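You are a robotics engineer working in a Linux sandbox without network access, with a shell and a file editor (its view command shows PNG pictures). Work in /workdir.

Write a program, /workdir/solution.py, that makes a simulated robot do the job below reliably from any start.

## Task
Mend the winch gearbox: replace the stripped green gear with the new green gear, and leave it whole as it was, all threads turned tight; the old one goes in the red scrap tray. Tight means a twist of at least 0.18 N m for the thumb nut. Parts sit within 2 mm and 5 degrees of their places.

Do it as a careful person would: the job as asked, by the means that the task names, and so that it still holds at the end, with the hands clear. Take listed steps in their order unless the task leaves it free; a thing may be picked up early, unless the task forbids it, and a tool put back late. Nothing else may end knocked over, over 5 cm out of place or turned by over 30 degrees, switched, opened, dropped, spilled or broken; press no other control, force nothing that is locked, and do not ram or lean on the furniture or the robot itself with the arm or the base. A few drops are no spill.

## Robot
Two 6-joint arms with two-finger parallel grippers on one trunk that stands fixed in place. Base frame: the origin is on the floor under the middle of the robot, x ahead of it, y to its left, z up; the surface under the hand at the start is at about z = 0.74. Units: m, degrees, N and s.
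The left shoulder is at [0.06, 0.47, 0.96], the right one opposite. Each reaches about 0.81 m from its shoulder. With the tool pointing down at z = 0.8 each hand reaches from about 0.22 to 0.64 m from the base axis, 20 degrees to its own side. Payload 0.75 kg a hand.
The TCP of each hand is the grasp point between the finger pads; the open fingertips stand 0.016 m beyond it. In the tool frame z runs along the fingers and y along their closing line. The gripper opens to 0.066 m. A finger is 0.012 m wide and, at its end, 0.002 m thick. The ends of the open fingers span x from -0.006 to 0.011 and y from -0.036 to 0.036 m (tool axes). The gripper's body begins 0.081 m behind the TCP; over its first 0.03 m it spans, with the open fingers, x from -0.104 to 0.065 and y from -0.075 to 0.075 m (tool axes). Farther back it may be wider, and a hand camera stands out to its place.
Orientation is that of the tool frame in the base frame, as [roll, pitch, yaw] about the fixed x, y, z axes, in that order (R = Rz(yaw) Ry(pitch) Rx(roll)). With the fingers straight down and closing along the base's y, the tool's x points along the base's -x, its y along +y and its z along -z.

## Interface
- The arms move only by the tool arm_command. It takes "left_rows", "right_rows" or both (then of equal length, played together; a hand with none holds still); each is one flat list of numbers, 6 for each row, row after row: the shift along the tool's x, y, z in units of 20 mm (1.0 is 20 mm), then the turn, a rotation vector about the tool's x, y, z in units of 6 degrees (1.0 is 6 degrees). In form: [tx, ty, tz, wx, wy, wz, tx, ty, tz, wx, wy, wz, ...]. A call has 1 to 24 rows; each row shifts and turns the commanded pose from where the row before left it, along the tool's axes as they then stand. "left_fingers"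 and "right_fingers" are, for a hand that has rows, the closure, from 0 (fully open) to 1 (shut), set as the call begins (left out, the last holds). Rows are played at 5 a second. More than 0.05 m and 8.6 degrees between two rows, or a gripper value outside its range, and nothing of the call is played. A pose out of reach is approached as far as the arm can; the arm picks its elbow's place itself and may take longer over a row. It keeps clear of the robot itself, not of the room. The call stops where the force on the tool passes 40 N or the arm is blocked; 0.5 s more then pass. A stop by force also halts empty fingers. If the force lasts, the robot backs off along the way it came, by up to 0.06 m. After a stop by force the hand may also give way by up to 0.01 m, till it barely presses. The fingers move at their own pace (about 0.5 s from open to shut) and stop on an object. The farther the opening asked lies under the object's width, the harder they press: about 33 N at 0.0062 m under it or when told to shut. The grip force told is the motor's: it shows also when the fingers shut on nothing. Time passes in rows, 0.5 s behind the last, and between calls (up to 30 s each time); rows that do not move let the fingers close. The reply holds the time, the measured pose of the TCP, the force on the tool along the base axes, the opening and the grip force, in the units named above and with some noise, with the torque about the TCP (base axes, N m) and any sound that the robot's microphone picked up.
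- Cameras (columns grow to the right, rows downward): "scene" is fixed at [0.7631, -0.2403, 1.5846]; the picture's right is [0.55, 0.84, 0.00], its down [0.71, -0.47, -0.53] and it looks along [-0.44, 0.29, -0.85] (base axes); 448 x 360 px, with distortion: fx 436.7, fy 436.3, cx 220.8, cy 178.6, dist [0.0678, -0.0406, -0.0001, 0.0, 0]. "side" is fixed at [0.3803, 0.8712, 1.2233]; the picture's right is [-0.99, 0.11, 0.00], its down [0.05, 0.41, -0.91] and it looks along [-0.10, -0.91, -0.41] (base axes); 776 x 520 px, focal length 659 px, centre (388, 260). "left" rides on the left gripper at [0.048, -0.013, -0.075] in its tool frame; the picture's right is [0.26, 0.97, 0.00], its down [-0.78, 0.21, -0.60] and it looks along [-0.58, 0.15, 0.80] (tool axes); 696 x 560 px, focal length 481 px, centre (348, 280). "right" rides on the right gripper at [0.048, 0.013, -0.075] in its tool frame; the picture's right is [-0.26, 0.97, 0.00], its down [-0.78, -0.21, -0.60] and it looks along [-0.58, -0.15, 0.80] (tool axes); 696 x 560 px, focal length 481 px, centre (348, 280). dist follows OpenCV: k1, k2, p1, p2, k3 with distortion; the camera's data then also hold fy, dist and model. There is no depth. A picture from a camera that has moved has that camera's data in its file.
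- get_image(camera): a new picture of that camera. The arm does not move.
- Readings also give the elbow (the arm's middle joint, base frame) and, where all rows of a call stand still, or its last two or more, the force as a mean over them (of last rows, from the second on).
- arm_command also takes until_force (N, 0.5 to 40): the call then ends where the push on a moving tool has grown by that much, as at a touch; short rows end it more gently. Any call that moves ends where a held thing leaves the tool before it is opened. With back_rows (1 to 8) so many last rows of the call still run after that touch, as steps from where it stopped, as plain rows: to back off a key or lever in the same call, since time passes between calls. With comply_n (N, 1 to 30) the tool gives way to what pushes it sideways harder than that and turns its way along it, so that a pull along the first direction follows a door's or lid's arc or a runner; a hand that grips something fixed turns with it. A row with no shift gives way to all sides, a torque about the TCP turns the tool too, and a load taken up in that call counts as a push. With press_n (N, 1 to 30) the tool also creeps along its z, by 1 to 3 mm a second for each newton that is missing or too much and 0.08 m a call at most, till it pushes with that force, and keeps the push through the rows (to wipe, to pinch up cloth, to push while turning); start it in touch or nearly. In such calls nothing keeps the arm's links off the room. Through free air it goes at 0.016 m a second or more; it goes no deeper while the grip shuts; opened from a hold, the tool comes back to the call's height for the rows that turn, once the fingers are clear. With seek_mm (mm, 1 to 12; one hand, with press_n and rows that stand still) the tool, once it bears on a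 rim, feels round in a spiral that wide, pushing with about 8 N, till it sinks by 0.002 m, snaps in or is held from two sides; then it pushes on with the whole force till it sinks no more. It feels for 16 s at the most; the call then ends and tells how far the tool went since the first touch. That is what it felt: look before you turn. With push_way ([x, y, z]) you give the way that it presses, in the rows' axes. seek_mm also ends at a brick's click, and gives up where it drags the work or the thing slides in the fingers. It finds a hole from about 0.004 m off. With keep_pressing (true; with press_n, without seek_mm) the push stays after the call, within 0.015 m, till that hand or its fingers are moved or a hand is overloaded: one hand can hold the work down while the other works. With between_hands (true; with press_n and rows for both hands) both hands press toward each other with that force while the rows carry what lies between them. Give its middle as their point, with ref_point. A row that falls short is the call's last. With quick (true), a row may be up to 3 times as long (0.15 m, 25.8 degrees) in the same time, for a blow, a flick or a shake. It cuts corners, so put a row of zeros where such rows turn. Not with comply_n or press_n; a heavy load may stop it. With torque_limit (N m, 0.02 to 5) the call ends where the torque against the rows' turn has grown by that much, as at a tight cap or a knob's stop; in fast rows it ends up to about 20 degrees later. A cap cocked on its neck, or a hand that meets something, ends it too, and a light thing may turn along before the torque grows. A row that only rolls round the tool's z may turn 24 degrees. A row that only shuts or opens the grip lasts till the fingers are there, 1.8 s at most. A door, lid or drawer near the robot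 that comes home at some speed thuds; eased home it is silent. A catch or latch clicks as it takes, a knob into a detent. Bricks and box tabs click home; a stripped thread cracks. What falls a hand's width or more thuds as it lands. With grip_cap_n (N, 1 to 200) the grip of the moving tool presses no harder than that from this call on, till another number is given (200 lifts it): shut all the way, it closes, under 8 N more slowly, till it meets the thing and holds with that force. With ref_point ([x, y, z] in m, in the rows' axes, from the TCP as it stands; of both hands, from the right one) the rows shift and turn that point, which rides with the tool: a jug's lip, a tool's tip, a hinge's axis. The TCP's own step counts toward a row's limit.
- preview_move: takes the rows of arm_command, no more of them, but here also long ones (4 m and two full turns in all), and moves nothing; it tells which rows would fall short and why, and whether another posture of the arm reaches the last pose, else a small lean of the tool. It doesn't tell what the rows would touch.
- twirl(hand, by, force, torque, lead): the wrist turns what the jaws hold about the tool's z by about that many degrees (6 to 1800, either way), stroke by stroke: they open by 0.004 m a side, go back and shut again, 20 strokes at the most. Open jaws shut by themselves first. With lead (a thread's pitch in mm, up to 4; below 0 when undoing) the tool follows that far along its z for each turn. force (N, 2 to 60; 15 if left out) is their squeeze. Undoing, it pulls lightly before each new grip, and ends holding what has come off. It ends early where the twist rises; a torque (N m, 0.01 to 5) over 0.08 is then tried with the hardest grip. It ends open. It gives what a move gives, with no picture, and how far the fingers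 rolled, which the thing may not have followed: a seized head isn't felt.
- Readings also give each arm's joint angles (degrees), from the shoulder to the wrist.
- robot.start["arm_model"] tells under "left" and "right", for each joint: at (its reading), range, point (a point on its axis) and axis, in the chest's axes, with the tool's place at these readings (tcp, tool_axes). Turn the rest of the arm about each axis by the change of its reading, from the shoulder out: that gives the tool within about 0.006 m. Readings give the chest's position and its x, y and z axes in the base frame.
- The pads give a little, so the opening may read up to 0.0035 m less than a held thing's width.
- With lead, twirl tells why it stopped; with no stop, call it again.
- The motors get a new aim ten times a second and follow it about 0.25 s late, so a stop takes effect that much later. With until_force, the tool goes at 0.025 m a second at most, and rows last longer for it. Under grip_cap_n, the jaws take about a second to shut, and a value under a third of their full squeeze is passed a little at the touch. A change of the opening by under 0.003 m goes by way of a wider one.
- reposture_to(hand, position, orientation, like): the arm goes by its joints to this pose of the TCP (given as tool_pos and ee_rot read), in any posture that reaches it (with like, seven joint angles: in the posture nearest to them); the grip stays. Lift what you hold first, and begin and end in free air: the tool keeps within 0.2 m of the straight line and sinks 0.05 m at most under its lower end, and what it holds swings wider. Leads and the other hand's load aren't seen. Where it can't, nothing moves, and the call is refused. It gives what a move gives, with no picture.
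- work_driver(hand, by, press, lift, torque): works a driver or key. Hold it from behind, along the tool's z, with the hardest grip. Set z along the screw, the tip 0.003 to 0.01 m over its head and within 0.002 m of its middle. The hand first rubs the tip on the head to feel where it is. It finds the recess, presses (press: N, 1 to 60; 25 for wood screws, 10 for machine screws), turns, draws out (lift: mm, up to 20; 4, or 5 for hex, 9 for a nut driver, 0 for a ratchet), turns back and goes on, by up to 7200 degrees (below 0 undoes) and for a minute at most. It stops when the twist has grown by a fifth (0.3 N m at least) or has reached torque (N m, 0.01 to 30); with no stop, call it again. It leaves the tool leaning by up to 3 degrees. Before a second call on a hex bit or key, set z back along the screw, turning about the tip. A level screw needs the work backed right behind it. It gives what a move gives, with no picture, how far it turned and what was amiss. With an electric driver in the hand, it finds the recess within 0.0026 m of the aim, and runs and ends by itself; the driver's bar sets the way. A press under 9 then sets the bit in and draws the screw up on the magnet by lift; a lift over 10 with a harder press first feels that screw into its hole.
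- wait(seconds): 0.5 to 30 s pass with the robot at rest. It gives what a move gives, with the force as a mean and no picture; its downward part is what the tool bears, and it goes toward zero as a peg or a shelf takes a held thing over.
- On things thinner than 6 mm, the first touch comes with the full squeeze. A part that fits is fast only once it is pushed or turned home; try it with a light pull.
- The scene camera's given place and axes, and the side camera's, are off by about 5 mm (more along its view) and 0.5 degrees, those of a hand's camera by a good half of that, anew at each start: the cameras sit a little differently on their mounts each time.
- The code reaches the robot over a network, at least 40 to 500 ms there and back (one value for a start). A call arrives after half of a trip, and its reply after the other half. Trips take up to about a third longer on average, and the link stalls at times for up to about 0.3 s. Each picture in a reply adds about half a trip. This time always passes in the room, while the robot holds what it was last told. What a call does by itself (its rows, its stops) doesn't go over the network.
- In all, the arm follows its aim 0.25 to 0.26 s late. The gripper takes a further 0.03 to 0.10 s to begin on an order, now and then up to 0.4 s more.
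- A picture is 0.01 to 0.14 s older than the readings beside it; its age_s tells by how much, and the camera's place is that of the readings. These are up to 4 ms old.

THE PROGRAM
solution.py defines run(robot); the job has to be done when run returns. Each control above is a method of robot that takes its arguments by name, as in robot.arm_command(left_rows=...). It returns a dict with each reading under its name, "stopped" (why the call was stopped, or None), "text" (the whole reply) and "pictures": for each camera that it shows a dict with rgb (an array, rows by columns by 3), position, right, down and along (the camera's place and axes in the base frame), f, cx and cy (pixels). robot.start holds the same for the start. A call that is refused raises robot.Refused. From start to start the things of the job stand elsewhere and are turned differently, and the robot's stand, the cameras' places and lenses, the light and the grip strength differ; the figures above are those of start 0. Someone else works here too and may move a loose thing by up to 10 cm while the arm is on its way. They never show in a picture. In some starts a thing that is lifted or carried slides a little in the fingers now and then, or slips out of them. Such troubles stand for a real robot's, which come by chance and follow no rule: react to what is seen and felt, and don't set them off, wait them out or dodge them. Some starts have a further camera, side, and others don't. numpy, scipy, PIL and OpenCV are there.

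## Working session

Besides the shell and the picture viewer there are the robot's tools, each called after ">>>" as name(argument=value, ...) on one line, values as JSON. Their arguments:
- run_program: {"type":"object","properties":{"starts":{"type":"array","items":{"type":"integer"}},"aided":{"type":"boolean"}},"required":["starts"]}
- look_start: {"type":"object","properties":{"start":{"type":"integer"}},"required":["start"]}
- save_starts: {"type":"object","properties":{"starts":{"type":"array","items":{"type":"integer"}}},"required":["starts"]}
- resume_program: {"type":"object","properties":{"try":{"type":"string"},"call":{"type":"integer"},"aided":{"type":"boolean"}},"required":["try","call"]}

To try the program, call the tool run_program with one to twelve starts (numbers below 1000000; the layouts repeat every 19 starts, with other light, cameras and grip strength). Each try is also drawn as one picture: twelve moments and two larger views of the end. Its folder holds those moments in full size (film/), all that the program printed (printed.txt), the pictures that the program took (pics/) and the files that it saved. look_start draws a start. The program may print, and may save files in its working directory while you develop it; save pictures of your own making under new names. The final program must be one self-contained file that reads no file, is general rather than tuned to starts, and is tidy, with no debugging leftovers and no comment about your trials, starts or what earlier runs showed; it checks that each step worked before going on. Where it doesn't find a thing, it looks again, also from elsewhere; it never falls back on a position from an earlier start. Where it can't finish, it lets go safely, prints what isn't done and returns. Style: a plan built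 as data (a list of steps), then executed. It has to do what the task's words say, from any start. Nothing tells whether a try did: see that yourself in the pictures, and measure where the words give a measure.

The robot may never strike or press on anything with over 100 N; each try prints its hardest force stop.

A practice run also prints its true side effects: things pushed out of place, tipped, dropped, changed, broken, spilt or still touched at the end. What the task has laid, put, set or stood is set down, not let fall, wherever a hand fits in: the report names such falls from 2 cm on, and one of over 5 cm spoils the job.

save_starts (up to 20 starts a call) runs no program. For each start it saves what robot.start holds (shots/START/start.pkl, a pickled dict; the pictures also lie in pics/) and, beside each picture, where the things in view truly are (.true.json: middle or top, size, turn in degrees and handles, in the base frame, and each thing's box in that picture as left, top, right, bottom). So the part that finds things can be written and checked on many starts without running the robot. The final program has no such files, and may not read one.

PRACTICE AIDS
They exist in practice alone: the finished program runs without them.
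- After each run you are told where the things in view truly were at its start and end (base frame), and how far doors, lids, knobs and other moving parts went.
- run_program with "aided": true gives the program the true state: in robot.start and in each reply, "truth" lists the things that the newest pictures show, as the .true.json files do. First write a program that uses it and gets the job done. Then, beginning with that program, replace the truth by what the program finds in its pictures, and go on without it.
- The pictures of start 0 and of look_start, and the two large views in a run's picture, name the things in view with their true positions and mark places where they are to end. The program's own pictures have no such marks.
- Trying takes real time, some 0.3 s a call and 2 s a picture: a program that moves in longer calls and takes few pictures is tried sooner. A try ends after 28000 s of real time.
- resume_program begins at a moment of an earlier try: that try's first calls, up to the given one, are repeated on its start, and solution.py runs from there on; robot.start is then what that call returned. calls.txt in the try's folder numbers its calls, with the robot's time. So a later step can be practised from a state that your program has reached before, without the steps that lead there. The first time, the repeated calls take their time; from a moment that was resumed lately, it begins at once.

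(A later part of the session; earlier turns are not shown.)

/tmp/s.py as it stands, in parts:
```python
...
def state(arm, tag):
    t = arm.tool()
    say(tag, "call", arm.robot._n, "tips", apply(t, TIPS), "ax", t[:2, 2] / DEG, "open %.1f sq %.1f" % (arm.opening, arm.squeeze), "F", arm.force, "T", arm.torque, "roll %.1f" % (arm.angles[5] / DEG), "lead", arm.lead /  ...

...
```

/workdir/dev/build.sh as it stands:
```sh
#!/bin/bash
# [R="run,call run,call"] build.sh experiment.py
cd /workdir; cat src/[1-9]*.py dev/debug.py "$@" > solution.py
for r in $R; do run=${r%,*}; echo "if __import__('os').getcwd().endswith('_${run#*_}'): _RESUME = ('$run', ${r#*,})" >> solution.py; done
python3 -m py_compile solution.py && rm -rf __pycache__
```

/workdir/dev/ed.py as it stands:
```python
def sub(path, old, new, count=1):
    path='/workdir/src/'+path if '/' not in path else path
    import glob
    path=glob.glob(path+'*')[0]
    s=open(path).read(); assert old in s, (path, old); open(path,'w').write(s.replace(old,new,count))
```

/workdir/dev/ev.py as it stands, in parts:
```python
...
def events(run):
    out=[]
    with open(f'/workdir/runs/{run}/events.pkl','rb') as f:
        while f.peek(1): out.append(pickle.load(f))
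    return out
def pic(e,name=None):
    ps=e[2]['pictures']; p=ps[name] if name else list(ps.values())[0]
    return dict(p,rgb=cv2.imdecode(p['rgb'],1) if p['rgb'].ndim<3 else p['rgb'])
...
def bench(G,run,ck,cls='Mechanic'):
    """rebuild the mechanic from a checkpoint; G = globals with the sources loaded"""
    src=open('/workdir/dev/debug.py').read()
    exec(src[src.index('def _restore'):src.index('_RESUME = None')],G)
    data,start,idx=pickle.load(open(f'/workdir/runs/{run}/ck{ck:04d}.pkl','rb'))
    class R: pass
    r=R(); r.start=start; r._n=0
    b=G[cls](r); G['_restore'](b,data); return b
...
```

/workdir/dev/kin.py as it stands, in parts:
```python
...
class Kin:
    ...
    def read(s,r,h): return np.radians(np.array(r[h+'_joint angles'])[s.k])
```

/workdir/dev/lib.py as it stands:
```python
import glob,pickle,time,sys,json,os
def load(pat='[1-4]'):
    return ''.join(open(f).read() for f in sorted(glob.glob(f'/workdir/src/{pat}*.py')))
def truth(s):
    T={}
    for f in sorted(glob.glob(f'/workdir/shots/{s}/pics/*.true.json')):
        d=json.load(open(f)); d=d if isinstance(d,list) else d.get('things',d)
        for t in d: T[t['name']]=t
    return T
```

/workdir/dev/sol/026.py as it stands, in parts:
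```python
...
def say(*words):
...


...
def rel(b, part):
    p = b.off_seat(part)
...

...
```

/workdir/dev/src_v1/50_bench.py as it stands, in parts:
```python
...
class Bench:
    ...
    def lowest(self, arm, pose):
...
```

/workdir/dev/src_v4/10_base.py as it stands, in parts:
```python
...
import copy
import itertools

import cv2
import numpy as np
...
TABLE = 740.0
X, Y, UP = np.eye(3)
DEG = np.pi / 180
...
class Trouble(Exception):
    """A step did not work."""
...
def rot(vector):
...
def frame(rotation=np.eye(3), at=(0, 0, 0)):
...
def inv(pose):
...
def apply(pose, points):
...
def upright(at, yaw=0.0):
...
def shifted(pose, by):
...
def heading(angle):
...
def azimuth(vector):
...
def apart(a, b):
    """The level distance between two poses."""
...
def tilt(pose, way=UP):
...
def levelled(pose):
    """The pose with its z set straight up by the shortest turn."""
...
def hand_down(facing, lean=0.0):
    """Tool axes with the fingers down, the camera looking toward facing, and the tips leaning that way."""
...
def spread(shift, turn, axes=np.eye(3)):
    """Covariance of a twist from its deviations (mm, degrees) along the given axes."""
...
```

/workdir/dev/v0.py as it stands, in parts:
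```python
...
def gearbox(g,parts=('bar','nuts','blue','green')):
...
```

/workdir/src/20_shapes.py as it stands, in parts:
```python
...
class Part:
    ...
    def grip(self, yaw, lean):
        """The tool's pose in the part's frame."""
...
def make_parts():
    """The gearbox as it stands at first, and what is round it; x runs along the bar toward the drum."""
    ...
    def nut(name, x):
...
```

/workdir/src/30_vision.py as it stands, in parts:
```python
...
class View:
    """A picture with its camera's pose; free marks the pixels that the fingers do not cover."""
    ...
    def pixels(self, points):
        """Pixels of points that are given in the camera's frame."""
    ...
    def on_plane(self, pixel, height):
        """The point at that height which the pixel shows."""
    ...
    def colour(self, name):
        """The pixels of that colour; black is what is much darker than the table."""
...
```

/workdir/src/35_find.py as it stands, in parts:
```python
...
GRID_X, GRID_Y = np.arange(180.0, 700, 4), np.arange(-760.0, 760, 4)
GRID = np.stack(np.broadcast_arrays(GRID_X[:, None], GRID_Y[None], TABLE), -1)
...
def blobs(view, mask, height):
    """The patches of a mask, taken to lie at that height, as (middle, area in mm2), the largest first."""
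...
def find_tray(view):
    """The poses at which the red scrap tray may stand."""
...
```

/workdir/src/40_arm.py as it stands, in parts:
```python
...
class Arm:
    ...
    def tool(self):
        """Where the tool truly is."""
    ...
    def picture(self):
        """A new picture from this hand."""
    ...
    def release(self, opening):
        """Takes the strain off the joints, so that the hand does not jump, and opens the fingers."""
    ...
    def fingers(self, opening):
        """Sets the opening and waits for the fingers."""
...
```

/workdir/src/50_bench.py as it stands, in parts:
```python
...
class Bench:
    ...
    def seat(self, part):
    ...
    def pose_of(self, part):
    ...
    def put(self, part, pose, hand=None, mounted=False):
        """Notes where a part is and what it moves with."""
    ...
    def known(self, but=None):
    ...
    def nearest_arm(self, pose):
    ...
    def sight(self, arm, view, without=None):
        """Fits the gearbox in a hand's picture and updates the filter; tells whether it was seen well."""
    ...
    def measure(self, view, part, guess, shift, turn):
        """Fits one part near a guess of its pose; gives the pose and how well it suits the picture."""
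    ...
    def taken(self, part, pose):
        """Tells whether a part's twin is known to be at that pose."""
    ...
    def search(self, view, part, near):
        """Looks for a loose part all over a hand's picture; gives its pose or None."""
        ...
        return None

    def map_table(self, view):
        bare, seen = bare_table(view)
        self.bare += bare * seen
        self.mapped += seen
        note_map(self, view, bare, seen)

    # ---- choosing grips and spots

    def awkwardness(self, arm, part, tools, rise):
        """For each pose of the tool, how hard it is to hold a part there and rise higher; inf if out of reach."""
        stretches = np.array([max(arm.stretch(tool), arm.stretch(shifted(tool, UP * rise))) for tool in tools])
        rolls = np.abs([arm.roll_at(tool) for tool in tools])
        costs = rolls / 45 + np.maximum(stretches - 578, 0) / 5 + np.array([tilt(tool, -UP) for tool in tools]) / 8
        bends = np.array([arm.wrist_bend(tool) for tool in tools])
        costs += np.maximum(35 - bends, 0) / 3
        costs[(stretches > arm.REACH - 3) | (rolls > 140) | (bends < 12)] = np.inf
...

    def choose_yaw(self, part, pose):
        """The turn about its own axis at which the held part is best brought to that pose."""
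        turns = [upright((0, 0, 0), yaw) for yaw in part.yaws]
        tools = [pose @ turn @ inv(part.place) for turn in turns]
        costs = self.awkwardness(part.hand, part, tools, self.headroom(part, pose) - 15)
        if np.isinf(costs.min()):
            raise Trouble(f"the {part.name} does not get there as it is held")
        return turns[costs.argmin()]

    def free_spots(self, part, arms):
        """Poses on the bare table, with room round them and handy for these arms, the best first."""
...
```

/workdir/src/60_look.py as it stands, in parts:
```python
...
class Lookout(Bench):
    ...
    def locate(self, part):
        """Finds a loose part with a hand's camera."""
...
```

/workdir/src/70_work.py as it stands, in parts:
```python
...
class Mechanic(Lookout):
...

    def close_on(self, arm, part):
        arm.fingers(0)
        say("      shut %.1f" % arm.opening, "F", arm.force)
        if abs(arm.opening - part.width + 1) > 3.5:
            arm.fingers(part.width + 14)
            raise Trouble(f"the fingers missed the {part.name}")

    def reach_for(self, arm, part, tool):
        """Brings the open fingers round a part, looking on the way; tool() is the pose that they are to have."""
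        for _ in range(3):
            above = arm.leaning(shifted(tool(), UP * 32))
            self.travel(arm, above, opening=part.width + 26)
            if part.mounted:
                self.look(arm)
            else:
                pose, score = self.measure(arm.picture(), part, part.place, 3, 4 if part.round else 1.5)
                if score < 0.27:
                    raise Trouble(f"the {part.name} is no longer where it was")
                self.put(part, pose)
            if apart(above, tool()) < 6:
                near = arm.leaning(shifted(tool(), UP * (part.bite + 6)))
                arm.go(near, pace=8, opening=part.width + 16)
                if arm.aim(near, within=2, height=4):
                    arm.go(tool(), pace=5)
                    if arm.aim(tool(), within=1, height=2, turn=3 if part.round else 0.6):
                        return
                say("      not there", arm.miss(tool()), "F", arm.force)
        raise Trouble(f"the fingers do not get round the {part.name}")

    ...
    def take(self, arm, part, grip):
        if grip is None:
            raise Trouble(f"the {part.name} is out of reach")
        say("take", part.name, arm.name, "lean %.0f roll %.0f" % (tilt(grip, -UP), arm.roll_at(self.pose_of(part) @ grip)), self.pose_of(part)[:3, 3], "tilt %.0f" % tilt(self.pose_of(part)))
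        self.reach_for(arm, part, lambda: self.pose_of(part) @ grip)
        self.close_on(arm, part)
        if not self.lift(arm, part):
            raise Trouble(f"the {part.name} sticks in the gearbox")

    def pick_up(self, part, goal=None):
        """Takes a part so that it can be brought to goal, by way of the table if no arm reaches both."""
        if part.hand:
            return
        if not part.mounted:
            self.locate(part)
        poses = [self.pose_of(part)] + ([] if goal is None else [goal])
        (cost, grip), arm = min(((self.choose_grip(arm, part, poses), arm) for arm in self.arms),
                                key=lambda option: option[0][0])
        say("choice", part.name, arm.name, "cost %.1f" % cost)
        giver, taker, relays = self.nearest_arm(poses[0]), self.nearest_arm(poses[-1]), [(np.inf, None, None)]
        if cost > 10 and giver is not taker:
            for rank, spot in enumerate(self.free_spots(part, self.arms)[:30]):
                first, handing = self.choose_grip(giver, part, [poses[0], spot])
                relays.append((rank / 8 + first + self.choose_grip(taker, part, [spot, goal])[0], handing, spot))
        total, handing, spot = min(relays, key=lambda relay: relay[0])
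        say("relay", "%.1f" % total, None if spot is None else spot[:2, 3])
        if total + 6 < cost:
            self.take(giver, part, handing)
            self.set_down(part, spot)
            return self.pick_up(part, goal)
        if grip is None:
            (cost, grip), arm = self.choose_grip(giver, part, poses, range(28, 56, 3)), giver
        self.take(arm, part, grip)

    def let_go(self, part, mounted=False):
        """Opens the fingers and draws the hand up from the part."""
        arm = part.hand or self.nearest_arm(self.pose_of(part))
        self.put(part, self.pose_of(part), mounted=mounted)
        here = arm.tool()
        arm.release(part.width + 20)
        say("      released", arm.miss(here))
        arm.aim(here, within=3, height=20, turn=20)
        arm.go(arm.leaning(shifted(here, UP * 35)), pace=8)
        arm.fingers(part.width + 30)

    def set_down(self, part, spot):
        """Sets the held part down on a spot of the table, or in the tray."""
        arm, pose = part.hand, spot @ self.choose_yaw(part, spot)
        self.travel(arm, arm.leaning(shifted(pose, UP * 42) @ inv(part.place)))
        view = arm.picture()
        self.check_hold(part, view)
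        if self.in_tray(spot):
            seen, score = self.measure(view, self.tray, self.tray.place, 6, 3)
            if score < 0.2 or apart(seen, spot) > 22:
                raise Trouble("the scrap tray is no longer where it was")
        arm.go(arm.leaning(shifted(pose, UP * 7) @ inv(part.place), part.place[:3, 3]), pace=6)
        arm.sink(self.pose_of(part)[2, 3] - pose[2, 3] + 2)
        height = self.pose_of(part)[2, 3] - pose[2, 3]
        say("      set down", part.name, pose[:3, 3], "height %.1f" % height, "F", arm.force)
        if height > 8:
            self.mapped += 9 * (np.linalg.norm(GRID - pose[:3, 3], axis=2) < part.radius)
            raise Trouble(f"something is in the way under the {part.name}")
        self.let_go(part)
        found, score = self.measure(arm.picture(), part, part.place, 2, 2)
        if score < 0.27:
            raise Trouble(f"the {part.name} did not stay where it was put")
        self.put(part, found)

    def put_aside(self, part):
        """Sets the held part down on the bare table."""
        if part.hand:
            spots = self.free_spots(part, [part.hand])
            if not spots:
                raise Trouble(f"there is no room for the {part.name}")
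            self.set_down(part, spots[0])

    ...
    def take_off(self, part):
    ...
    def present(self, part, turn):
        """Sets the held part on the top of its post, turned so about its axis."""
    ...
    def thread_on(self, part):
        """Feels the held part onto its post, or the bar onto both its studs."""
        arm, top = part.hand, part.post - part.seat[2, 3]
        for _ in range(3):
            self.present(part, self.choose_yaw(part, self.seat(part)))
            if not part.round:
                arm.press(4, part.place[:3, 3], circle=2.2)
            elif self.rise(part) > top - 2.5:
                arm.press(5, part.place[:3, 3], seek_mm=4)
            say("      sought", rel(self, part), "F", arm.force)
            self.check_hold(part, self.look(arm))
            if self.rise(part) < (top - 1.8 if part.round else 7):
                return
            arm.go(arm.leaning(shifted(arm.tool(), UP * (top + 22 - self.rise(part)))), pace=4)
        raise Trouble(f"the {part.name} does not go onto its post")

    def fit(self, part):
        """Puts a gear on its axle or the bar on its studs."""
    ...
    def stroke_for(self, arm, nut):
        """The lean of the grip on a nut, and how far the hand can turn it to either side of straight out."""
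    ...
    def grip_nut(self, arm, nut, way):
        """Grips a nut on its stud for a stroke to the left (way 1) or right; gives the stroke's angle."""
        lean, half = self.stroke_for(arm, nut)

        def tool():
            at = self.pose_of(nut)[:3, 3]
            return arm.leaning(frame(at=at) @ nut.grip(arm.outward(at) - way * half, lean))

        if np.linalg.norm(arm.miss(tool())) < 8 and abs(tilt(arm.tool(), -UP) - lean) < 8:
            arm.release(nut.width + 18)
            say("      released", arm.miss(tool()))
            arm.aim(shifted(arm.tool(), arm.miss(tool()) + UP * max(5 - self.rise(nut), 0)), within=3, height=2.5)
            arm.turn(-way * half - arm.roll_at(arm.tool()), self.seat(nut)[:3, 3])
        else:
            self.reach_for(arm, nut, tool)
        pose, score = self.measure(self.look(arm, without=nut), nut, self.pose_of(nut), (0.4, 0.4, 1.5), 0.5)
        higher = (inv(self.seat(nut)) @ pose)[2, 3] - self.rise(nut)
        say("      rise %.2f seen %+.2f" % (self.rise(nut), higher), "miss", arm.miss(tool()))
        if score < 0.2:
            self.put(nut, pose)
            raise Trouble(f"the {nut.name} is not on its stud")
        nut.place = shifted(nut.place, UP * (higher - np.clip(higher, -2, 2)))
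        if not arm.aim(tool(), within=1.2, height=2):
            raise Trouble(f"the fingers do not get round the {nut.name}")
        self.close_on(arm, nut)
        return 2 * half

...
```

```bash
cd /workdir && cat > /tmp/e3.py <<'EOF'
import sys; sys.path.insert(0,'/workdir/dev')
from ed import sub
sub('70','min((arm.tool() - start)[2, 3] - 5.5, 6)','min((arm.tool() - start)[2, 3] - 4, 6)')
sub('20','''    where it is width wide, bite deep. place is its pose in the hand, in the gearbox or else in the room.
    """

    def __init__(self, name, solids, seat=None, post=0.0, width=0.0, bite=0.0, colour=None):
        self.name, self.solids, self.post, self.width, self.bite, self.colour = name, solids, post, width, bite, colour
''','''    where it is width wide, bite deep. topples are the tilts at which it can lie when fallen over.
    place is its pose in the hand, in the gearbox or else in the room.
    """

    def __init__(self, name, solids, seat=None, post=0.0, width=0.0, bite=0.0, colour=None, topples=()):
        self.name, self.solids, self.post, self.width, self.bite, self.colour = name, solids, post, width, bite, colour
        self.topples, self.middle = topples, UP * (solids[0].low + solids[0].high) / 2
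''')
sub('20','13, 12, "green")','13, 12, "green", (130,))')
sub('20','27, 7.3, "black")','27, 7.3, "black", (90,))')
sub('20','28, 11, "blue")','28, 11, "blue", (127, 180))')
sub('20','''    def gap(self, points):
        """How far points of the part's frame stay''','''    def lowest(self, pose):
        return apply(pose, self.corners)[:, 2].min()

    def gap(self, points):
        """How far points of the part's frame stay''')
sub('35','''def find_bar(view, bar):''','''def hull_of(pixels):
    """The convex hull of pixels, its area and its centroid."""
    hull = cv2.convexHull(pixels.astype(np.float32))
    moments = cv2.moments(hull)
    return hull, moments["m00"], np.array([moments["m10"], moments["m01"]]) / max(moments["m00"], 1e-6)


def dropped(view, part, pose, height=TABLE):
    """The pose moved along the line of sight until the part rests at that height."""
    way = apply(pose, part.middle) - view.pose[:3, 3]
    return shifted(pose, way * (height - part.lowest(pose)) / min(way[2], -1.0))


def find_round(view, part, box):
    """The poses at which the outline of a gear or a nut suits a patch of its colour, on the table or the gearbox."""
    def laid_on(patch, rotation, height):
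        pose = dropped(view, part, frame(rotation, view.on_plane(patch[2], height + 10)), height)
        for _ in range(2):
            shape, size, centre = hull_of(view.pixels(apply(inv(view.pose) @ pose, part.corners)))
            pose = shifted(pose, view.on_plane(patch[2], height + 10) - view.on_plane(centre, height + 10))
        common = cv2.intersectConvexConvex(shape, patch[0])[0] if size else 0.0
        return common / (size + patch[1] - common), pose

    mask = cv2.morphologyEx(view.colour(part.colour).astype(np.uint8), cv2.MORPH_OPEN, np.ones((3, 3), np.uint8))
    mask = cv2.morphologyEx(mask, cv2.MORPH_CLOSE, np.ones((7, 7), np.uint8))
    patches = [hull_of(line) for line in cv2.findContours(mask, cv2.RETR_LIST, cv2.CHAIN_APPROX_SIMPLE)[0]]
    toppled = [rot(heading(way) * lean * DEG) for lean in part.topples for way in range(0, 360, 15 if lean < 180 else 360)]
    poses = []
    for patch in (patch for patch in patches if patch[1] > 150 and view.on_plane(patch[2], TABLE)[0] < GRID_X[-1]):
        heights = [TABLE + 2] + [height for height in TABLE + np.array([35, 55, 80])
                                 if (np.abs(apply(inv(box), view.on_plane(patch[2], height))[:2]) < (125, 50)).all()]
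        merit, pose = max((laid_on(patch, np.eye(3), height) for height in heights), key=first)
        if merit > 0.35:
            other = max((laid_on(patch, turn, height) for turn in toppled for height in heights), key=first)
            poses.append([pose] + [other[1]] * bool(other[0] > merit - 0.03))
    return poses


def find_bar(view, bar):''')
sub('10','''def unit(vector):''','''def first(pair):
    return pair[0]


def second(pair):
    return pair[1]


def unit(vector):''')
sub('50','''    def measure(self, view, part, guess, shift, turn):
        """Fits one part near a guess of its pose; gives the pose and how well it suits the picture."""
        pose = inv(view.pose) @ guess
        others = [other for other in self.known(part) if other.seat is not None]
        pivot, doubt = apply(pose, UP * part.height / 2), spread(shift, turn, pose[:3, :3])
''','''    def measure(self, view, part, guess, shift, turn, depth=0.0):
        """Fits one part near a guess of its pose; gives the pose and how well it suits the picture.

        The guess may be off by shift and turn along the part's axes, and by depth along the line of sight.
        """
        pose = inv(view.pose) @ guess
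        others = [other for other in self.known(part) if other.seat is not None]
        pivot = apply(pose, UP * (part.height - part.bite / 2) if part.hand else part.middle)
        doubt = spread(shift, turn, pose[:3, :3])
        doubt[:3, :3] += np.outer(unit(pivot), unit(pivot)) * depth ** 2
''')
sub('50','''    def guesses(self, view, part):
        """Poses at which a picture may show a loose part."""
        if part is self.tray:
            return find_tray(view)
        if not part.round:
            return find_bar(view, part)
        size = np.pi * part.radius ** 2
        return [upright(middle - UP * part.height / 3) for middle, area
                in blobs(view, part.colour, TABLE + part.height / 3) if 0.3 * size < area < 3 * size]
'''.replace('blobs(view, part.colour,','blobs(view, view.colour(part.colour),'),'''    def measure_loose(self, view, part, guess, shift, turn):
        """Fits a part that lies about: flat on the table, unless the picture speaks against that."""
        pose, score = self.measure(view, part, guess, shift, turn if part.toothed else turn / 3, 2 + turn / 2)
        if tilt(pose) < 4 and abs(pose[2, 3] - TABLE) < 7 if part.toothed else tilt(pose) < 50:
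            flat = self.measure(view, part, dropped(view, part, levelled(pose)), (2, 2, 1.5), (0.5, 0.5, 2))
            if flat[1] > 0.72 * score:
                return flat
        return pose, score

    def guesses(self, view, part):
        """For each place at which a picture may show a loose part, the poses that it may have."""
        if part.topples:
            return find_round(view, part, self.box)
        return [[pose] for pose in (find_tray(view) if part is self.tray else find_bar(view, part))]
''')
sub('50','''        guesses = sorted(self.guesses(view, part), key=lambda guess: apart(guess, near))[:5]
        for guess in [part.place] * (near is part.place) + guesses:
            pose = self.measure(view, part, guess, 8, 9 if part.width and part.round else 2)[0]
            turns = [upright((0, 0, 0), yaw) for yaw in range(0, 360, 30 if part.worn else 360)]
            pose, score = max((self.measure(view, part, pose @ turn, 2, 3 if part.round else 1) for turn in turns),
                              key=lambda found: found[1])
            if score > (0.32 if part.width else 0.29) and abs(pose[2, 3] - TABLE - 12) < 25 and not self.taken(part, pose):
                return pose
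        return None
''','''        places = sorted(self.guesses(view, part), key=lambda poses: apart(poses[0], near))[:5]
        for poses in places + [[near]] * (near is part.place):
            pose = max((self.measure_loose(view, part, pose, shift, 10) for pose in poses
                        for shift in ((1.5, 6) if part.toothed else (6,))), key=second)[0]
            turns = [upright((0, 0, 0), yaw) for yaw in range(0, 360, 30 if part.worn else 360)]
            pose = max((self.measure(view, part, pose @ turn, 1, 1) for turn in turns), key=second)[0]
            pose, score = self.measure_loose(view, part, pose, 1.5, 3)
            if score > (0.32 if part.width else 0.29) and part.lowest(pose) > TABLE - 15 and not self.taken(part, pose):
                return pose
        return None
''')
sub('70','pose, score = self.measure(arm.picture(), part, part.place, 3, 4 if part.round else 1.5)','pose, score = self.measure_loose(arm.picture(), part, part.place, 4, 4)')
sub('70','found, score = self.measure(arm.picture(), part, part.place, 2, 2)','found, score = self.measure_loose(arm.picture(), part, part.place, 2, 3)')
EOF
python3 /tmp/e3.py && grep -n "\bfirst\b" src/*.py | grep -v "key=first\|\"\"\"" | cut -c1-140; cat > dev/r9.py <<'EOF'
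"""re-run search() on the pictures in which runs searched, compare with truth"""
from ev import *
import time
G=globals(); exec(load('[1-7]'))
TN={'new gear':'green gear','stripped gear':'stripped green gear','drum gear':'blue drum gear','bridge bar':'bridge bar','scrap tray':'red scrap tray'}
for run in sys.argv[2:]:
    E=events(run); D=pickle.load(open(f'/tmp/rp/{run}.pkl','rb')); done=set(); cnt={}
    b=bench(G,run,0)
    for d in D:
        if d['shift']!=8 or d['call'] in done or sys.argv[1] not in d['name']: continue
        done.add(d['call']); cnt[d['name']]=cnt.get(d['name'],0)+1
        if cnt[d['name']]>3: continue
        e=E[d['call']]; v=View(pic(e)); v.pose=d['pose']; v.free=cv2.imdecode(d['free'],0)
        b.state[34:]=*d['box'][:2,3],azimuth(d['box'][:3,0])*DEG
        for n,p in b.parts.items():
            if p.seat is not None and n!='case': p.hand,p.mounted,p.place=None,False,d['others'].get(n)
        part=b.parts[d['name']]; part.place=None
        T=[t for t in e[2].get('truth',[]) if t['name']==TN.get(d['name'],'thumb nut') and 'centre' in t]
        t0=time.process_time(); pose=b.search(v,part,d['guess']); t0=time.process_time()-t0
        if pose is None: print(run[4:],d['call'],d['name'],'NONE','in view' if T else '','old %.2f'%d['score'],'%.1fs'%t0); continue
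        c=apply(pose,UP*part.height/2); t=min(T,key=lambda t:np.linalg.norm(1000*np.array(t['centre'])-c)) if T else None
        print(run[4:],d['call'],d['name'],'%.2f'%b.measure(v,part,pose,.3,.3)[1],(c-1000*np.array(t['centre'])).round(0) if t else 'no truth','tilt %.0f/%.0f'%(tilt(pose),t.get('tilt') or 0 if t else -1),'%.1fs'%t0)
EOF
cd dev; python3 r9.py "new gear" 028_start{13,28,8,10,16,17} 026_start{0,4,12,15}
```

```text
src/10_base.py:75:def first(pair):
src/20_shapes.py:61:        first, last, start, way = self.span(points, eye)
src/20_shapes.py:62:        nearest = np.clip(-(start * way).sum(1) / (way * way).sum(1), first, last)
src/20_shapes.py:63:        return (last > first) & (np.linalg.norm(start + nearest[:, None] * way, axis=1) < self.size)
src/20_shapes.py:93:        first, last, start, way = self.span(points, eye)
src/20_shapes.py:95:        return np.maximum(first, np.minimum(a, b).max(1)) < np.minimum(last, np.maximum(a, b).min(1))
src/20_shapes.py:123:            first, last, start, way = self.span(points[hit], eye)
src/20_shapes.py:124:            shares = first[:, None] + (last - first)[:, None] * np.linspace(0, 1, 10)
src/40_arm.py:194:        for first in range(0, len(rows), 24):
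src/40_arm.py:195:            flat = [float(value) for row in rows[first:first + 24] for value in row / (20, 20, 20, *[6 * DEG] * 3)]
src/70_work.py:82:                first, handing = self.choose_grip(giver, part, [poses[0], spot])
src/70_work.py:83:                relays.append((rank / 8 + first + self.choose_grip(taker, part, [spot, goal])[0], handing, spot))
start13 42 new gear 0.38 [ 7. -3. -7.] tilt 20/19 0.4s
start13 45 new gear 0.38 [ 6. -3. -6.] tilt 20/19 0.4s
start13 47 new gear NONE in view old 0.13 0.0s
start28 43 new gear 0.37 [ 6. -2. -9.] tilt 18/17 0.4s
start28 46 new gear 0.37 [  6.  -3. -10.] tilt 17/17 0.5s
start28 49 new gear NONE in view old 0.00 0.6s
start8 43 new gear 0.45 [-2.  1. -3.] tilt 10/9 0.4s
start8 246 new gear 0.47 [-2. -0. -2.] tilt 10/9 0.4s
start8 264 new gear 0.42 [-5.  2.  0.] tilt 0/0 0.7s
start10 42 new gear 0.42 [ 1.  2. -7.] tilt 6/7 0.4s
start10 277 new gear 0.44 [ 1.  2. -4.] tilt 6/7 0.6s
start16 42 new gear 0.38 [  3.   4. -10.] tilt 1/0 0.4s
start16 239 new gear 0.38 [  2.   4. -11.] tilt 1/0 0.4s
start17 43 new gear 0.49 [ 4. -2. -5.] tilt 9/7 0.4s
start17 242 new gear 0.49 [ 3. -3. -6.] tilt 9/7 0.4s
start0 42 new gear 0.44 [ 8. -1. -8.] tilt 16/16 0.5s
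start0 231 new gear 0.44 [ 5. -0. -8.] tilt 16/16 0.4s
start4 43 new gear 0.48 [-2.  3. -4.] tilt 21/19 0.4s
start4 311 new gear 0.49 [-4.  3. -6.] tilt 21/19 0.4s
start4 331 new gear 0.45 [-4.  4. -1.] tilt 0/0 0.7s
start12 43 new gear 0.52 [ 0. -5. -4.] tilt 11/10 0.4s
start12 222 new gear 0.54 [-2. -6. -4.] tilt 11/10 0.4s
start15 191 new gear 0.51 [ 1.  6. -1.] tilt 11/10 0.4s
start15 445 new gear 0.51 [ 2.  5. -4.] tilt 11/10 0.4s
```

```bash
cd /workdir && cat > /tmp/e4.py <<'EOF'
import sys,re,glob; sys.path.insert(0,'/workdir/dev')
from ed import sub
sub('10','''def first(pair):
    return pair[0]


def second(pair):
    return pair[1]


''','')
sub('10','import itertools\n','import itertools\nfrom operator import itemgetter\n')
for f in glob.glob('/workdir/src/*.py'):
    s=open(f).read()
    s=s.replace('key=first','key=itemgetter(0)').replace('key=second','key=itemgetter(1)')
    s=re.sub(r'key=lambda (\w+): \1\[(\d)\]([,)])',r'key=itemgetter(\2)\3',s)
    open(f,'w').write(s)
sub('50','''        if tilt(pose) < 4 and abs(pose[2, 3] - TABLE) < 7 if part.toothed else tilt(pose) < 50:
''','''        if part.lowest(pose) < TABLE:
            pose = dropped(view, part, pose)
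        if tilt(pose) < 4 and pose[2, 3] < TABLE + 5 if part.toothed else tilt(pose) < 50:
''')
sub('50',' and part.lowest(pose) > TABLE - 15 and not',' and not')
EOF
python3 /tmp/e4.py; grep -n "key=" src/*.py | cut -c1-60 | wc -l; cd dev; python3 r9.py "" 028_start{6,8,10,16,28} | grep -v "new gear"
```

```text
18
start6 39 scrap tray 0.38 [ 2. -3. -3.] tilt 0/0 0.6s
start6 215 scrap tray 0.42 [-0. -1. -2.] tilt 2/0 0.8s
start6 235 scrap tray 0.42 [-0. -0. -1.] tilt 1/0 0.8s
start6 237 stripped gear 0.33 [-0.  1. -4.] tilt 0/0 1.5s
start6 267 drum gear 0.38 [-4.  0.  1.] tilt 0/0 0.6s
start6 296 bridge bar 0.52 [ 1. -1.  1.] tilt 0/0 1.1s
start6 330 motor-end nut 0.53 [ 6. -1. -1.] tilt 0/0 0.2s
start6 407 drum-end nut 0.49 [-3. -1. -1.] tilt 0/0 0.2s
start6 414 drum-end nut 0.44 [-3. -1. -1.] tilt 0/0 0.2s
start6 421 drum-end nut 0.46 [-4. -1. -1.] tilt 0/0 0.2s
start8 39 scrap tray 0.43 [-2.  3.  1.] tilt 0/0 0.8s
start8 221 scrap tray 0.45 [-4.  3.  1.] tilt 0/0 0.8s
start8 241 scrap tray 0.45 [-4.  3.  1.] tilt 0/0 0.8s
start8 243 stripped gear 0.51 [-1.  5. -3.] tilt 0/0 1.6s
start8 297 drum gear 0.60 [0. 4. 1.] tilt 0/0 0.6s
start8 322 bridge bar 0.70 [-2.  4.  3.] tilt 0/0 1.2s
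start8 336 bridge bar 0.69 [-2.  4.  3.] tilt 0/0 1.2s
start8 348 bridge bar 0.68 [-2.  4.  3.] tilt 0/0 1.2s
start10 38 scrap tray 0.45 [ 6.  2. -3.] tilt 0/0 0.8s
start10 232 scrap tray 0.44 [ 1.  0. -4.] tilt 1/0 0.8s
start10 254 stripped gear 0.44 [-2. -1. -1.] tilt 0/0 1.6s
start10 272 scrap tray 0.44 [ 1. -0. -5.] tilt 1/0 0.8s
start10 274 stripped gear 0.51 [-0.  2. -4.] tilt 0/0 1.5s
start10 305 drum gear 0.51 [-3.  1.  1.] tilt 0/0 0.6s
start10 330 bridge bar 0.53 [-0.  1.  0.] tilt 0/0 1.3s
start10 365 bridge bar 0.53 [-0.  1.  1.] tilt 0/0 1.4s
start10 403 bridge bar 0.53 [-0.  1.  0.] tilt 0/0 1.4s
start16 38 scrap tray 0.43 [ 7.  6. -4.] tilt 1/0 0.8s
start16 214 scrap tray 0.46 [ 6.  6. -3.] tilt 1/0 0.8s
start16 234 scrap tray 0.40 [ 4.  6. -1.] tilt 2/0 0.8s
start16 236 stripped gear 0.47 [ 3.  7. -3.] tilt 0/0 1.5s
start16 264 drum gear 0.54 [6. 4. 1.] tilt 1/0 0.6s
start16 270 drum gear 0.55 [6. 4. 1.] tilt 1/0 0.6s
start16 299 bridge bar 0.57 [-5.  4. -0.] tilt 0/0 1.0s
start16 326 motor-end nut 0.49 [-2.  5. -1.] tilt 0/0 0.2s
start16 415 drum-end nut 0.56 [ 6.  4. -0.] tilt 0/0 0.1s
start28 39 scrap tray 0.38 [4. 1. 0.] tilt 0/0 0.7s
start28 272 scrap tray 0.37 [2. 0. 0.] tilt 0/0 0.7s
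start28 292 scrap tray 0.37 [ 0. -3.  0.] tilt 1/0 0.7s
start28 294 stripped gear 0.38 [ 3.  2. -4.] tilt 0/0 1.5s
start28 330 drum gear 0.47 [3. 3. 2.] tilt 0/0 0.6s
start28 356 bridge bar 0.59 [ 2.  2. -0.] tilt 0/0 1.2s
start28 382 motor-end nut 0.47 [ 3.  2. -0.] tilt 0/0 0.1s
start28 475 drum-end nut 0.44 [ 2.  2. -1.] tilt 0/0 0.1s
start28 486 drum-end nut 0.51 [ 2.  1. -0.] tilt 0/0 0.1s
```

```bash
cd /workdir && cat runs/02[678]_*/log.txt | awk '/_measure_/{n=$1; sub(/n[0-9]*_measure_/,"",n); sub(/.*-end_/,"",n); s=$5; next} /in hand/{print "hand", n, s} /mounted True/{print "mount", n, s} /seen/{print "grip", n, s} /surprise/{print "sight - " g} /_sight_/{g=$5} {if ($1 ~ /_box_rise/) print "boxrise - " $5}' | sort -k1,2 -k3n | awk '{k=$1" "$2; c[k]++; if (c[k]<=5) v[k]=v[k]" "$3} END {for (k in c) print k, c[k], v[k]}' | sort; cat runs/02[678]_*/log.txt | awk '/surprise/{print $2}' | sort -n | tail -12 | tr '\n' ' '; cat runs/02[678]_*/log.txt | awk '/_sight_/{print $5, $7}' | sort -n | head -8 | tr '\n' ';'
```

```text
boxrise - 209  0.28 0.30 0.31 0.32 0.32
grip new_gear 2  0.13 0.16
grip nut 623  0.11 0.34 0.35 0.36 0.36
grip scrap_tray 2  0.16 0.17
hand bridge_bar 157  0.41 0.42 0.44 0.45 0.45
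hand drum_gear 168  0.46 0.47 0.47 0.47 0.47
hand new_gear 136  0.30 0.33 0.34 0.34 0.34
hand nut 219  0.35 0.35 0.35 0.36 0.37
hand stripped_gear 50  0.34 0.35 0.35 0.37 0.37
mount bridge_bar 21  0.56 0.60 0.60 0.64 0.65
mount drum_gear 23  0.52 0.53 0.54 0.54 0.55
mount new_gear 24  0.41 0.48 0.49 0.50 0.51
mount nut 38  0.31 0.33 0.34 0.34 0.38
sight - 1460  0.31 0.32 0.34 0.35 0.37
13.4 13.7 14.5 14.8 15.6 16.2 19.2 20.8 21.9 25.8 36.1 73.8 0.14 1133;0.15 271;0.16 1046;0.16 1094;0.22 1053;0.31 218;0.32 1063;0.34 393;
```

```bash
cd /workdir && cat > /tmp/e5.py <<'EOF'
import sys,re,glob; sys.path.insert(0,'/workdir/dev')
from ed import sub
sub('50','if fit.score < 0.3 or fit.count < 50:','if fit.score < 0.26 or fit.count < 50:')
sub('50','score > (0.32 if part.width else 0.29)','score > (0.29 if part.toothed or part is self.tray else 0.34)')
sub('60','''        for shift, turn in ((1.5, 2.5), (4, 8)):
            pose, score = self.measure(view, part, self.pose_of(part), shift, turn)
            if score > 0.3:
                self.put(part, pose, arm)
                say("      in hand", part.place[:3, 3], part.place[:3, 2] / DEG, "open %.1f" % arm.opening, rel(self, part))
                return
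        raise Trouble(f"the {part.name} does not show in the fingers")
''','''        pose, score = self.measure(view, part, self.pose_of(part), 1.5, 2.5)
        if score < 0.36:
            slid = self.measure(view, part, self.pose_of(part), 4, 8)
            pose, score = slid if slid[1] > score + 0.04 else (pose, score)
        if score < 0.23:
            raise Trouble(f"the {part.name} does not show in the fingers")
        self.put(part, pose, arm)
        say("      in hand", part.place[:3, 3], part.place[:3, 2] / DEG, "open %.1f" % arm.opening, rel(self, part))
''')
sub('60','found = score > 0.25 and','found = score > 0.23 and')
sub('70','if score < 0.27:','if score < 0.25:',2)
# the bar goes back as it was
sub('50','''                best = min(best, (lean / 6 + np.min(costs, 1).sum(), grips[costs[0].argmin()]), key=itemgetter(0))
''','''                total = costs[0] + sum(np.minimum(later, later.min() + self.turning_cost(part, pose))
                                       for later, pose in zip(costs[1:], poses[1:]))
                best = min(best, (lean / 6 + total.min(), grips[total.argmin()]), key=itemgetter(0))
''')
sub('50','''    def choose_grip(self''','''    def turning_cost(self, part, pose):
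        """What speaks against bringing a part there turned round: the bar should go back as it was."""
        return 8.0 * (not part.round and apart(pose, self.seat(part)) < 5)

    def choose_grip(self''')
sub('50','''        if np.isinf(costs.min()):
''','''        costs[1:] += self.turning_cost(part, pose)
        if np.isinf(costs.min()):
''')
sub('50','''    def guesses(self, view, part):
        """For each place at which a picture may show a loose part, the poses that it may have."""
        if part.topples:
            return find_round(view, part, self.box)
        return [[pose] for pose in (find_tray(view) if part is self.tray else find_bar(view, part))]
''','''    def guesses(self, view, part, near):
        """For each place at which a picture may show a loose part, the poses that it may have."""
        if part is self.tray:
            return [[pose] for pose in find_tray(view)]
        if part.round:
            return find_round(view, part, self.box)
        heights = (TABLE, TABLE + 88) if apart(near, self.box) < 150 else (TABLE,)
        return [[pose @ upright((0, 0, 0), 180 * (pose[:3, 0] @ part.place[:3, 0] < 0))]
                for height in heights for pose in find_bar(view, part, height)]
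''')
sub('50','sorted(self.guesses(view, part), key','sorted(self.guesses(view, part, near), key')
sub('35','''def find_bar(view, bar):
    """The few poses at which the outline of the bar's top suits the picture best."""''','''def find_bar(view, bar, height):
    """The few level poses at that height at which the outline of the bar's top suits the picture best."""''')
sub('35','xs, ys, TABLE + bar.height)','xs, ys, height + bar.height)')
sub('35','ys[left + column], TABLE), yaw)))','ys[left + column], height), yaw)))')
sub('35','return poses[:4]','return poses[:3]')
sub('50','''apart(poses[0], near))[:5]''','''apart(poses[0], near))[:6]''')
sub('70','''        if part.mounted:
            self.pick_up(part)
        self.put_aside(part)
''','''        """Clears a part off the gearbox; one that was lost on the way is looked for, as it may lie on top."""
        if not part.mounted and not part.hand:
            self.locate(part)
        if part.mounted or self.parts["case"].gap(apply(inv(self.box) @ self.pose_of(part), part.corners)).min() < 8:
            self.pick_up(part)
        self.put_aside(part)
''')
sub('70','return self.put_aside(nut)','return self.take_off(nut)')
sub('70','''        lean, half = self.stroke_for(arm, nut)
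        if nut.hand and (nut.hand is not arm or abs(tilt(nut.place, -UP) - lean) > 10):
            self.put_aside(nut)
''','''        lean, half = self.stroke_for(arm, nut)

        def held_true():
            off = nut.grip(0, lean) @ nut.place
            return nut.hand is arm and tilt(off) < 5 and np.linalg.norm(apply(off, nut.middle)[:2]) < 2.2

        if nut.hand and not held_true():
            self.put_aside(nut)
''')
sub('70','''        self.put(nut, shifted(self.seat(nut), UP * self.THREAD), mounted=True)
''','''        if not held_true():
            raise Trouble(f"the {nut.name} has slid in the fingers")
        self.put(nut, shifted(self.seat(nut), UP * self.THREAD), mounted=True)
''')
EOF
python3 /tmp/e5.py; sed -n '/def take_off/,/def in_tray/p' src/70_work.py
```

```text
    def take_off(self, part):
        """Clears a part off the gearbox; one that was lost on the way is looked for, as it may lie on top."""
        if not part.mounted and not part.hand:
            self.locate(part)
        if part.mounted or self.parts["case"].gap(apply(inv(self.box) @ self.pose_of(part), part.corners)).min() < 8:
            self.pick_up(part)
        self.put_aside(part)

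    def in_tray(self, pose):
```

```bash
cd /workdir && cat > /tmp/e6.py <<'EOF'
import sys,re,glob; sys.path.insert(0,'/workdir/dev')
from ed import sub
sub('70','''        if part.mounted or self.parts["case"].gap(apply(inv(self.box) @ self.pose_of(part), part.corners)).min() < 8:
''','''        outline = apply(inv(self.box) @ self.pose_of(part), part.corners) * (1, 1, 0)
        if not part.hand and self.parts["case"].gap(outline).min() < 8:
''')
sub('20','''    def lowest(self, pose):''','''    def width_in(self, grip):
        """How wide the part is between the fingers: taken from the side, it is held by its rim."""
        return 2 * self.radius if tilt(grip, -UP) > 65 else self.width

    def tipped(self, lean):
        """The held part's pose over the floor's origin, as upright as a hand that leans so far can hold it."""
        way = inv(self.place)[:3, 2]
        pose = frame(rot(unit(np.cross(UP, way)) * max(tilt(self.place, -UP) - lean, 0) * DEG))
        return shifted(pose, -UP * min(self.lowest(pose), 0))

    def lowest(self, pose):''')
sub('50','''    def choose_yaw(self, part, pose):
        """The turn about its own axis at which the held part is best brought to that pose."""
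        turns = [upright((0, 0, 0), yaw) for yaw in part.yaws]
''','''    def choose_rim_grip(self, arm, part):
        """The grip on the rim of a toppled part from which it can be tipped farthest toward upright, and its cost."""
        ways = [azimuth(part.place[:3, 2])] if tilt(part.place) < 165 else range(0, 360, 30)
        options = [(way + flip, lean if flip else -lean) for way in ways for flip in (0, 180) for lean in (35, 28, 10)]
        tools = [frame(hand_down(*option), apply(part.place, part.middle)) @ frame(at=(-3, 0, -11)) for option in options]
        costs = self.awkwardness(arm, part, tools, 35) + [35 - abs(lean) for _, lean in options]
        return costs.min(), inv(part.place) @ tools[costs.argmin()] if np.isfinite(costs.min()) else None

    def choose_yaw(self, part, pose, tipped=np.eye(4)):
        """The turn about the vertical at which the held part is best brought to that pose."""
        turns = [upright((0, 0, 0), yaw) @ tipped for yaw in part.yaws]
''')
sub('70','''    def close_on(self, arm, part):
        arm.fingers(0)
        say("      shut %.1f" % arm.opening, "F", arm.force)
        if abs(arm.opening - part.width + 1) > 3.5:
            arm.fingers(part.width + 14)
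''','''    def close_on(self, arm, part, width):
        arm.fingers(0)
        say("      shut %.1f" % arm.opening, "F", arm.force)
        if abs(arm.opening - width + 1) > 3.5:
            arm.release(max(width, arm.opening) + 14)
''')
sub('70','def reach_for(self, arm, part, tool):','def reach_for(self, arm, part, tool, width):')
sub('70','opening=part.width + 26)','opening=width + 26)')
sub('70','opening=part.width + 16)','opening=width + 16)')
sub('70','''lambda: self.pose_of(part) @ grip)
        self.close_on(arm, part)''','''lambda: self.pose_of(part) @ grip, part.width_in(grip))
        self.close_on(arm, part, part.width_in(grip))''')
sub('70','self.reach_for(arm, nut, tool)','self.reach_for(arm, nut, tool, nut.width)')
sub('70','self.close_on(arm, nut)','self.close_on(arm, nut, nut.width)')
s=open('/workdir/src/70_work.py').read()
a=s.index('    def pick_up('); b=s.index('    def let_go(')
s=s[:a]+'''    def find_upright(self, part):
        """Finds a loose part; if it has fallen over, it is taken by the rim and set down so that it settles upright."""
        for _ in range(4):
            self.locate(part)
            if tilt(part.place) < 50 or not part.round:
                return
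            (_, grip), arm = min(((self.choose_rim_grip(arm, part), arm) for arm in self.arms),
                                 key=lambda option: option[0][0])
            self.take(arm, part, grip)
            self.put_aside(part)
        raise Trouble(f"the {part.name} does not stand upright")

    def pick_up(self, part, goal=None):
        """Takes a part so that it can be brought to goal, by way of the table if no arm reaches both."""
        if part.hand and tilt(part.place, -UP) < 62 and (goal is None or self.choose_yaw(part, goal) is not None):
            return
        self.put_aside(part)
        if not part.mounted:
            self.find_upright(part)
        poses = [self.pose_of(part)] + ([] if goal is None else [goal])
        (cost, grip), arm = min(((self.choose_grip(arm, part, poses), arm) for arm in self.arms),
                                key=lambda option: option[0][0])
        say("choice", part.name, arm.name, "cost %.1f" % cost)
        giver, taker, relays = self.nearest_arm(poses[0]), self.nearest_arm(poses[-1]), [(np.inf, None, None)]
        if cost > 10 and goal is not None:
            for rank, spot in enumerate(self.free_spots(part, {giver, taker})[:30]):
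                fetching, handing = self.choose_grip(giver, part, [poses[0], spot])
                relays.append((rank / 8 + fetching + self.choose_grip(taker, part, [spot, goal])[0], handing, spot))
        total, handing, spot = min(relays, key=itemgetter(0))
        say("relay", "%.1f" % total, None if spot is None else spot[:2, 3])
        if total + 6 < cost:
            self.take(giver, part, handing)
            self.set_down(part, spot)
            return self.pick_up(part, goal)
        if grip is None:
            (cost, grip), arm = self.choose_grip(giver, part, poses, range(28, 56, 3)), giver
        self.take(arm, part, grip)

'''+s[b:]
open('/workdir/src/70_work.py','w').write(s)
sub('70','''        here = arm.tool()
        arm.release(part.width + 20)
''','''        here, opening = arm.tool(), arm.opening
        arm.release(opening + 21)
''')
sub('70','arm.fingers(part.width + 30)','arm.fingers(opening + 31)')
sub('70','''        arm, pose = part.hand, spot @ self.choose_yaw(part, spot)
''','''        arm, turn = part.hand, self.choose_yaw(part, spot, part.tipped(38))
        if turn is None:
            self.spoil(part, spot)
            raise Trouble(f"the {part.name} cannot be set down there as it is held")
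        pose = spot @ turn
''')
sub('70','''            self.mapped += 9 * (np.linalg.norm(GRID - pose[:3, 3], axis=2) < part.radius)
''','''            self.spoil(part, spot)
''')
sub('50','''    # ---- choosing grips and spots
''','''    def spoil(self, part, spot):
        """Strikes a spot off the map of the bare table."""
        self.bare[np.linalg.norm(GRID - spot[:3, 3], axis=2) < part.radius] = 0

    # ---- choosing grips and spots
''')
sub('50','''        if np.isinf(costs.min()):
            raise Trouble(f"the {part.name} does not get there as it is held")
        return turns[costs.argmin()]''','''        return turns[costs.argmin()] if np.isfinite(costs.min()) else None''')
sub('50','is best brought to that pose."""','is best brought to that pose, or None."""')
sub('70','''        if score < 0.25:
            raise Trouble(f"the {part.name} did not stay where it was put")
        self.put(part, found)
''','''        if score > 0.25:
            self.put(part, found)
        else:
            self.locate(part)
''')
sub('70','''    def put_aside(self, part):
        """Sets the held part down on the bare table."""
        if part.hand:
            spots = self.free_spots(part, [part.hand])
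''','''    def put_aside(self, part, *takers):
        """Sets the part, if it is held, down on the bare table where these arms too can reach it."""
        if part.hand:
            spots = self.free_spots(part, {part.hand, *takers})
''')
sub('70','''            self.present(part, self.choose_yaw(part, self.seat(part)))
''','''            turn = self.choose_yaw(part, self.seat(part))
            if turn is None:
                raise Trouble(f"the {part.name} does not get to its post as it is held")
            self.present(part, turn)
''')
sub('70','''        if nut.hand and not held_true():
            self.put_aside(nut)
        if not nut.hand:
            self.locate(nut)
            self.take(arm, nut, self.choose_grip(arm, nut, [nut.place], [lean])[1])
''','''        for _ in range(3):
            if not held_true():
                self.put_aside(nut, arm)
                self.find_upright(nut)
                cost, grip = self.choose_grip(arm, nut, [nut.place], [lean])
                if cost < 25:
                    self.take(arm, nut, grip)
                else:
                    self.pick_up(nut)
''')
EOF
python3 /tmp/e6.py; dev/build.sh; python3 - <<'EOF'
import sys; sys.path.insert(0,'/workdir/dev')
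from ev import *
exec(load('[1-7]'))
p=make_parts()['new gear']
# toppled toward +x, gripped with lean -35 facing +x
pose=frame(rot(Y*130*DEG)); tool=frame(hand_down(0,-35),(0,0,0))
p.place=inv(tool)@pose
t=p.tipped(38); print(tilt(p.place,-UP),tilt(t),tilt(t@inv(p.place),-UP),p.lowest(t))
tool=frame(hand_down(180,35),(0,0,0)); p.place=inv(tool)@pose
t=p.tipped(38); print(tilt(p.place,-UP),tilt(t),tilt(t@inv(p.place),-UP),p.lowest(t))
p.place=inv(p.grip(30,12)); print(p.tipped(38))
EOF
```

```text
95.00000000000001 56.9999999999428 38.000000000057206 0.0
95.00000000000001 56.9999999999428 38.000000000057206 0.0
[[1.  0.  0.  0. ]
 [0.  1.  0.  0. ]
 [0.  0.  1.  0.3]
 [0.  0.  0.  1. ]]
```

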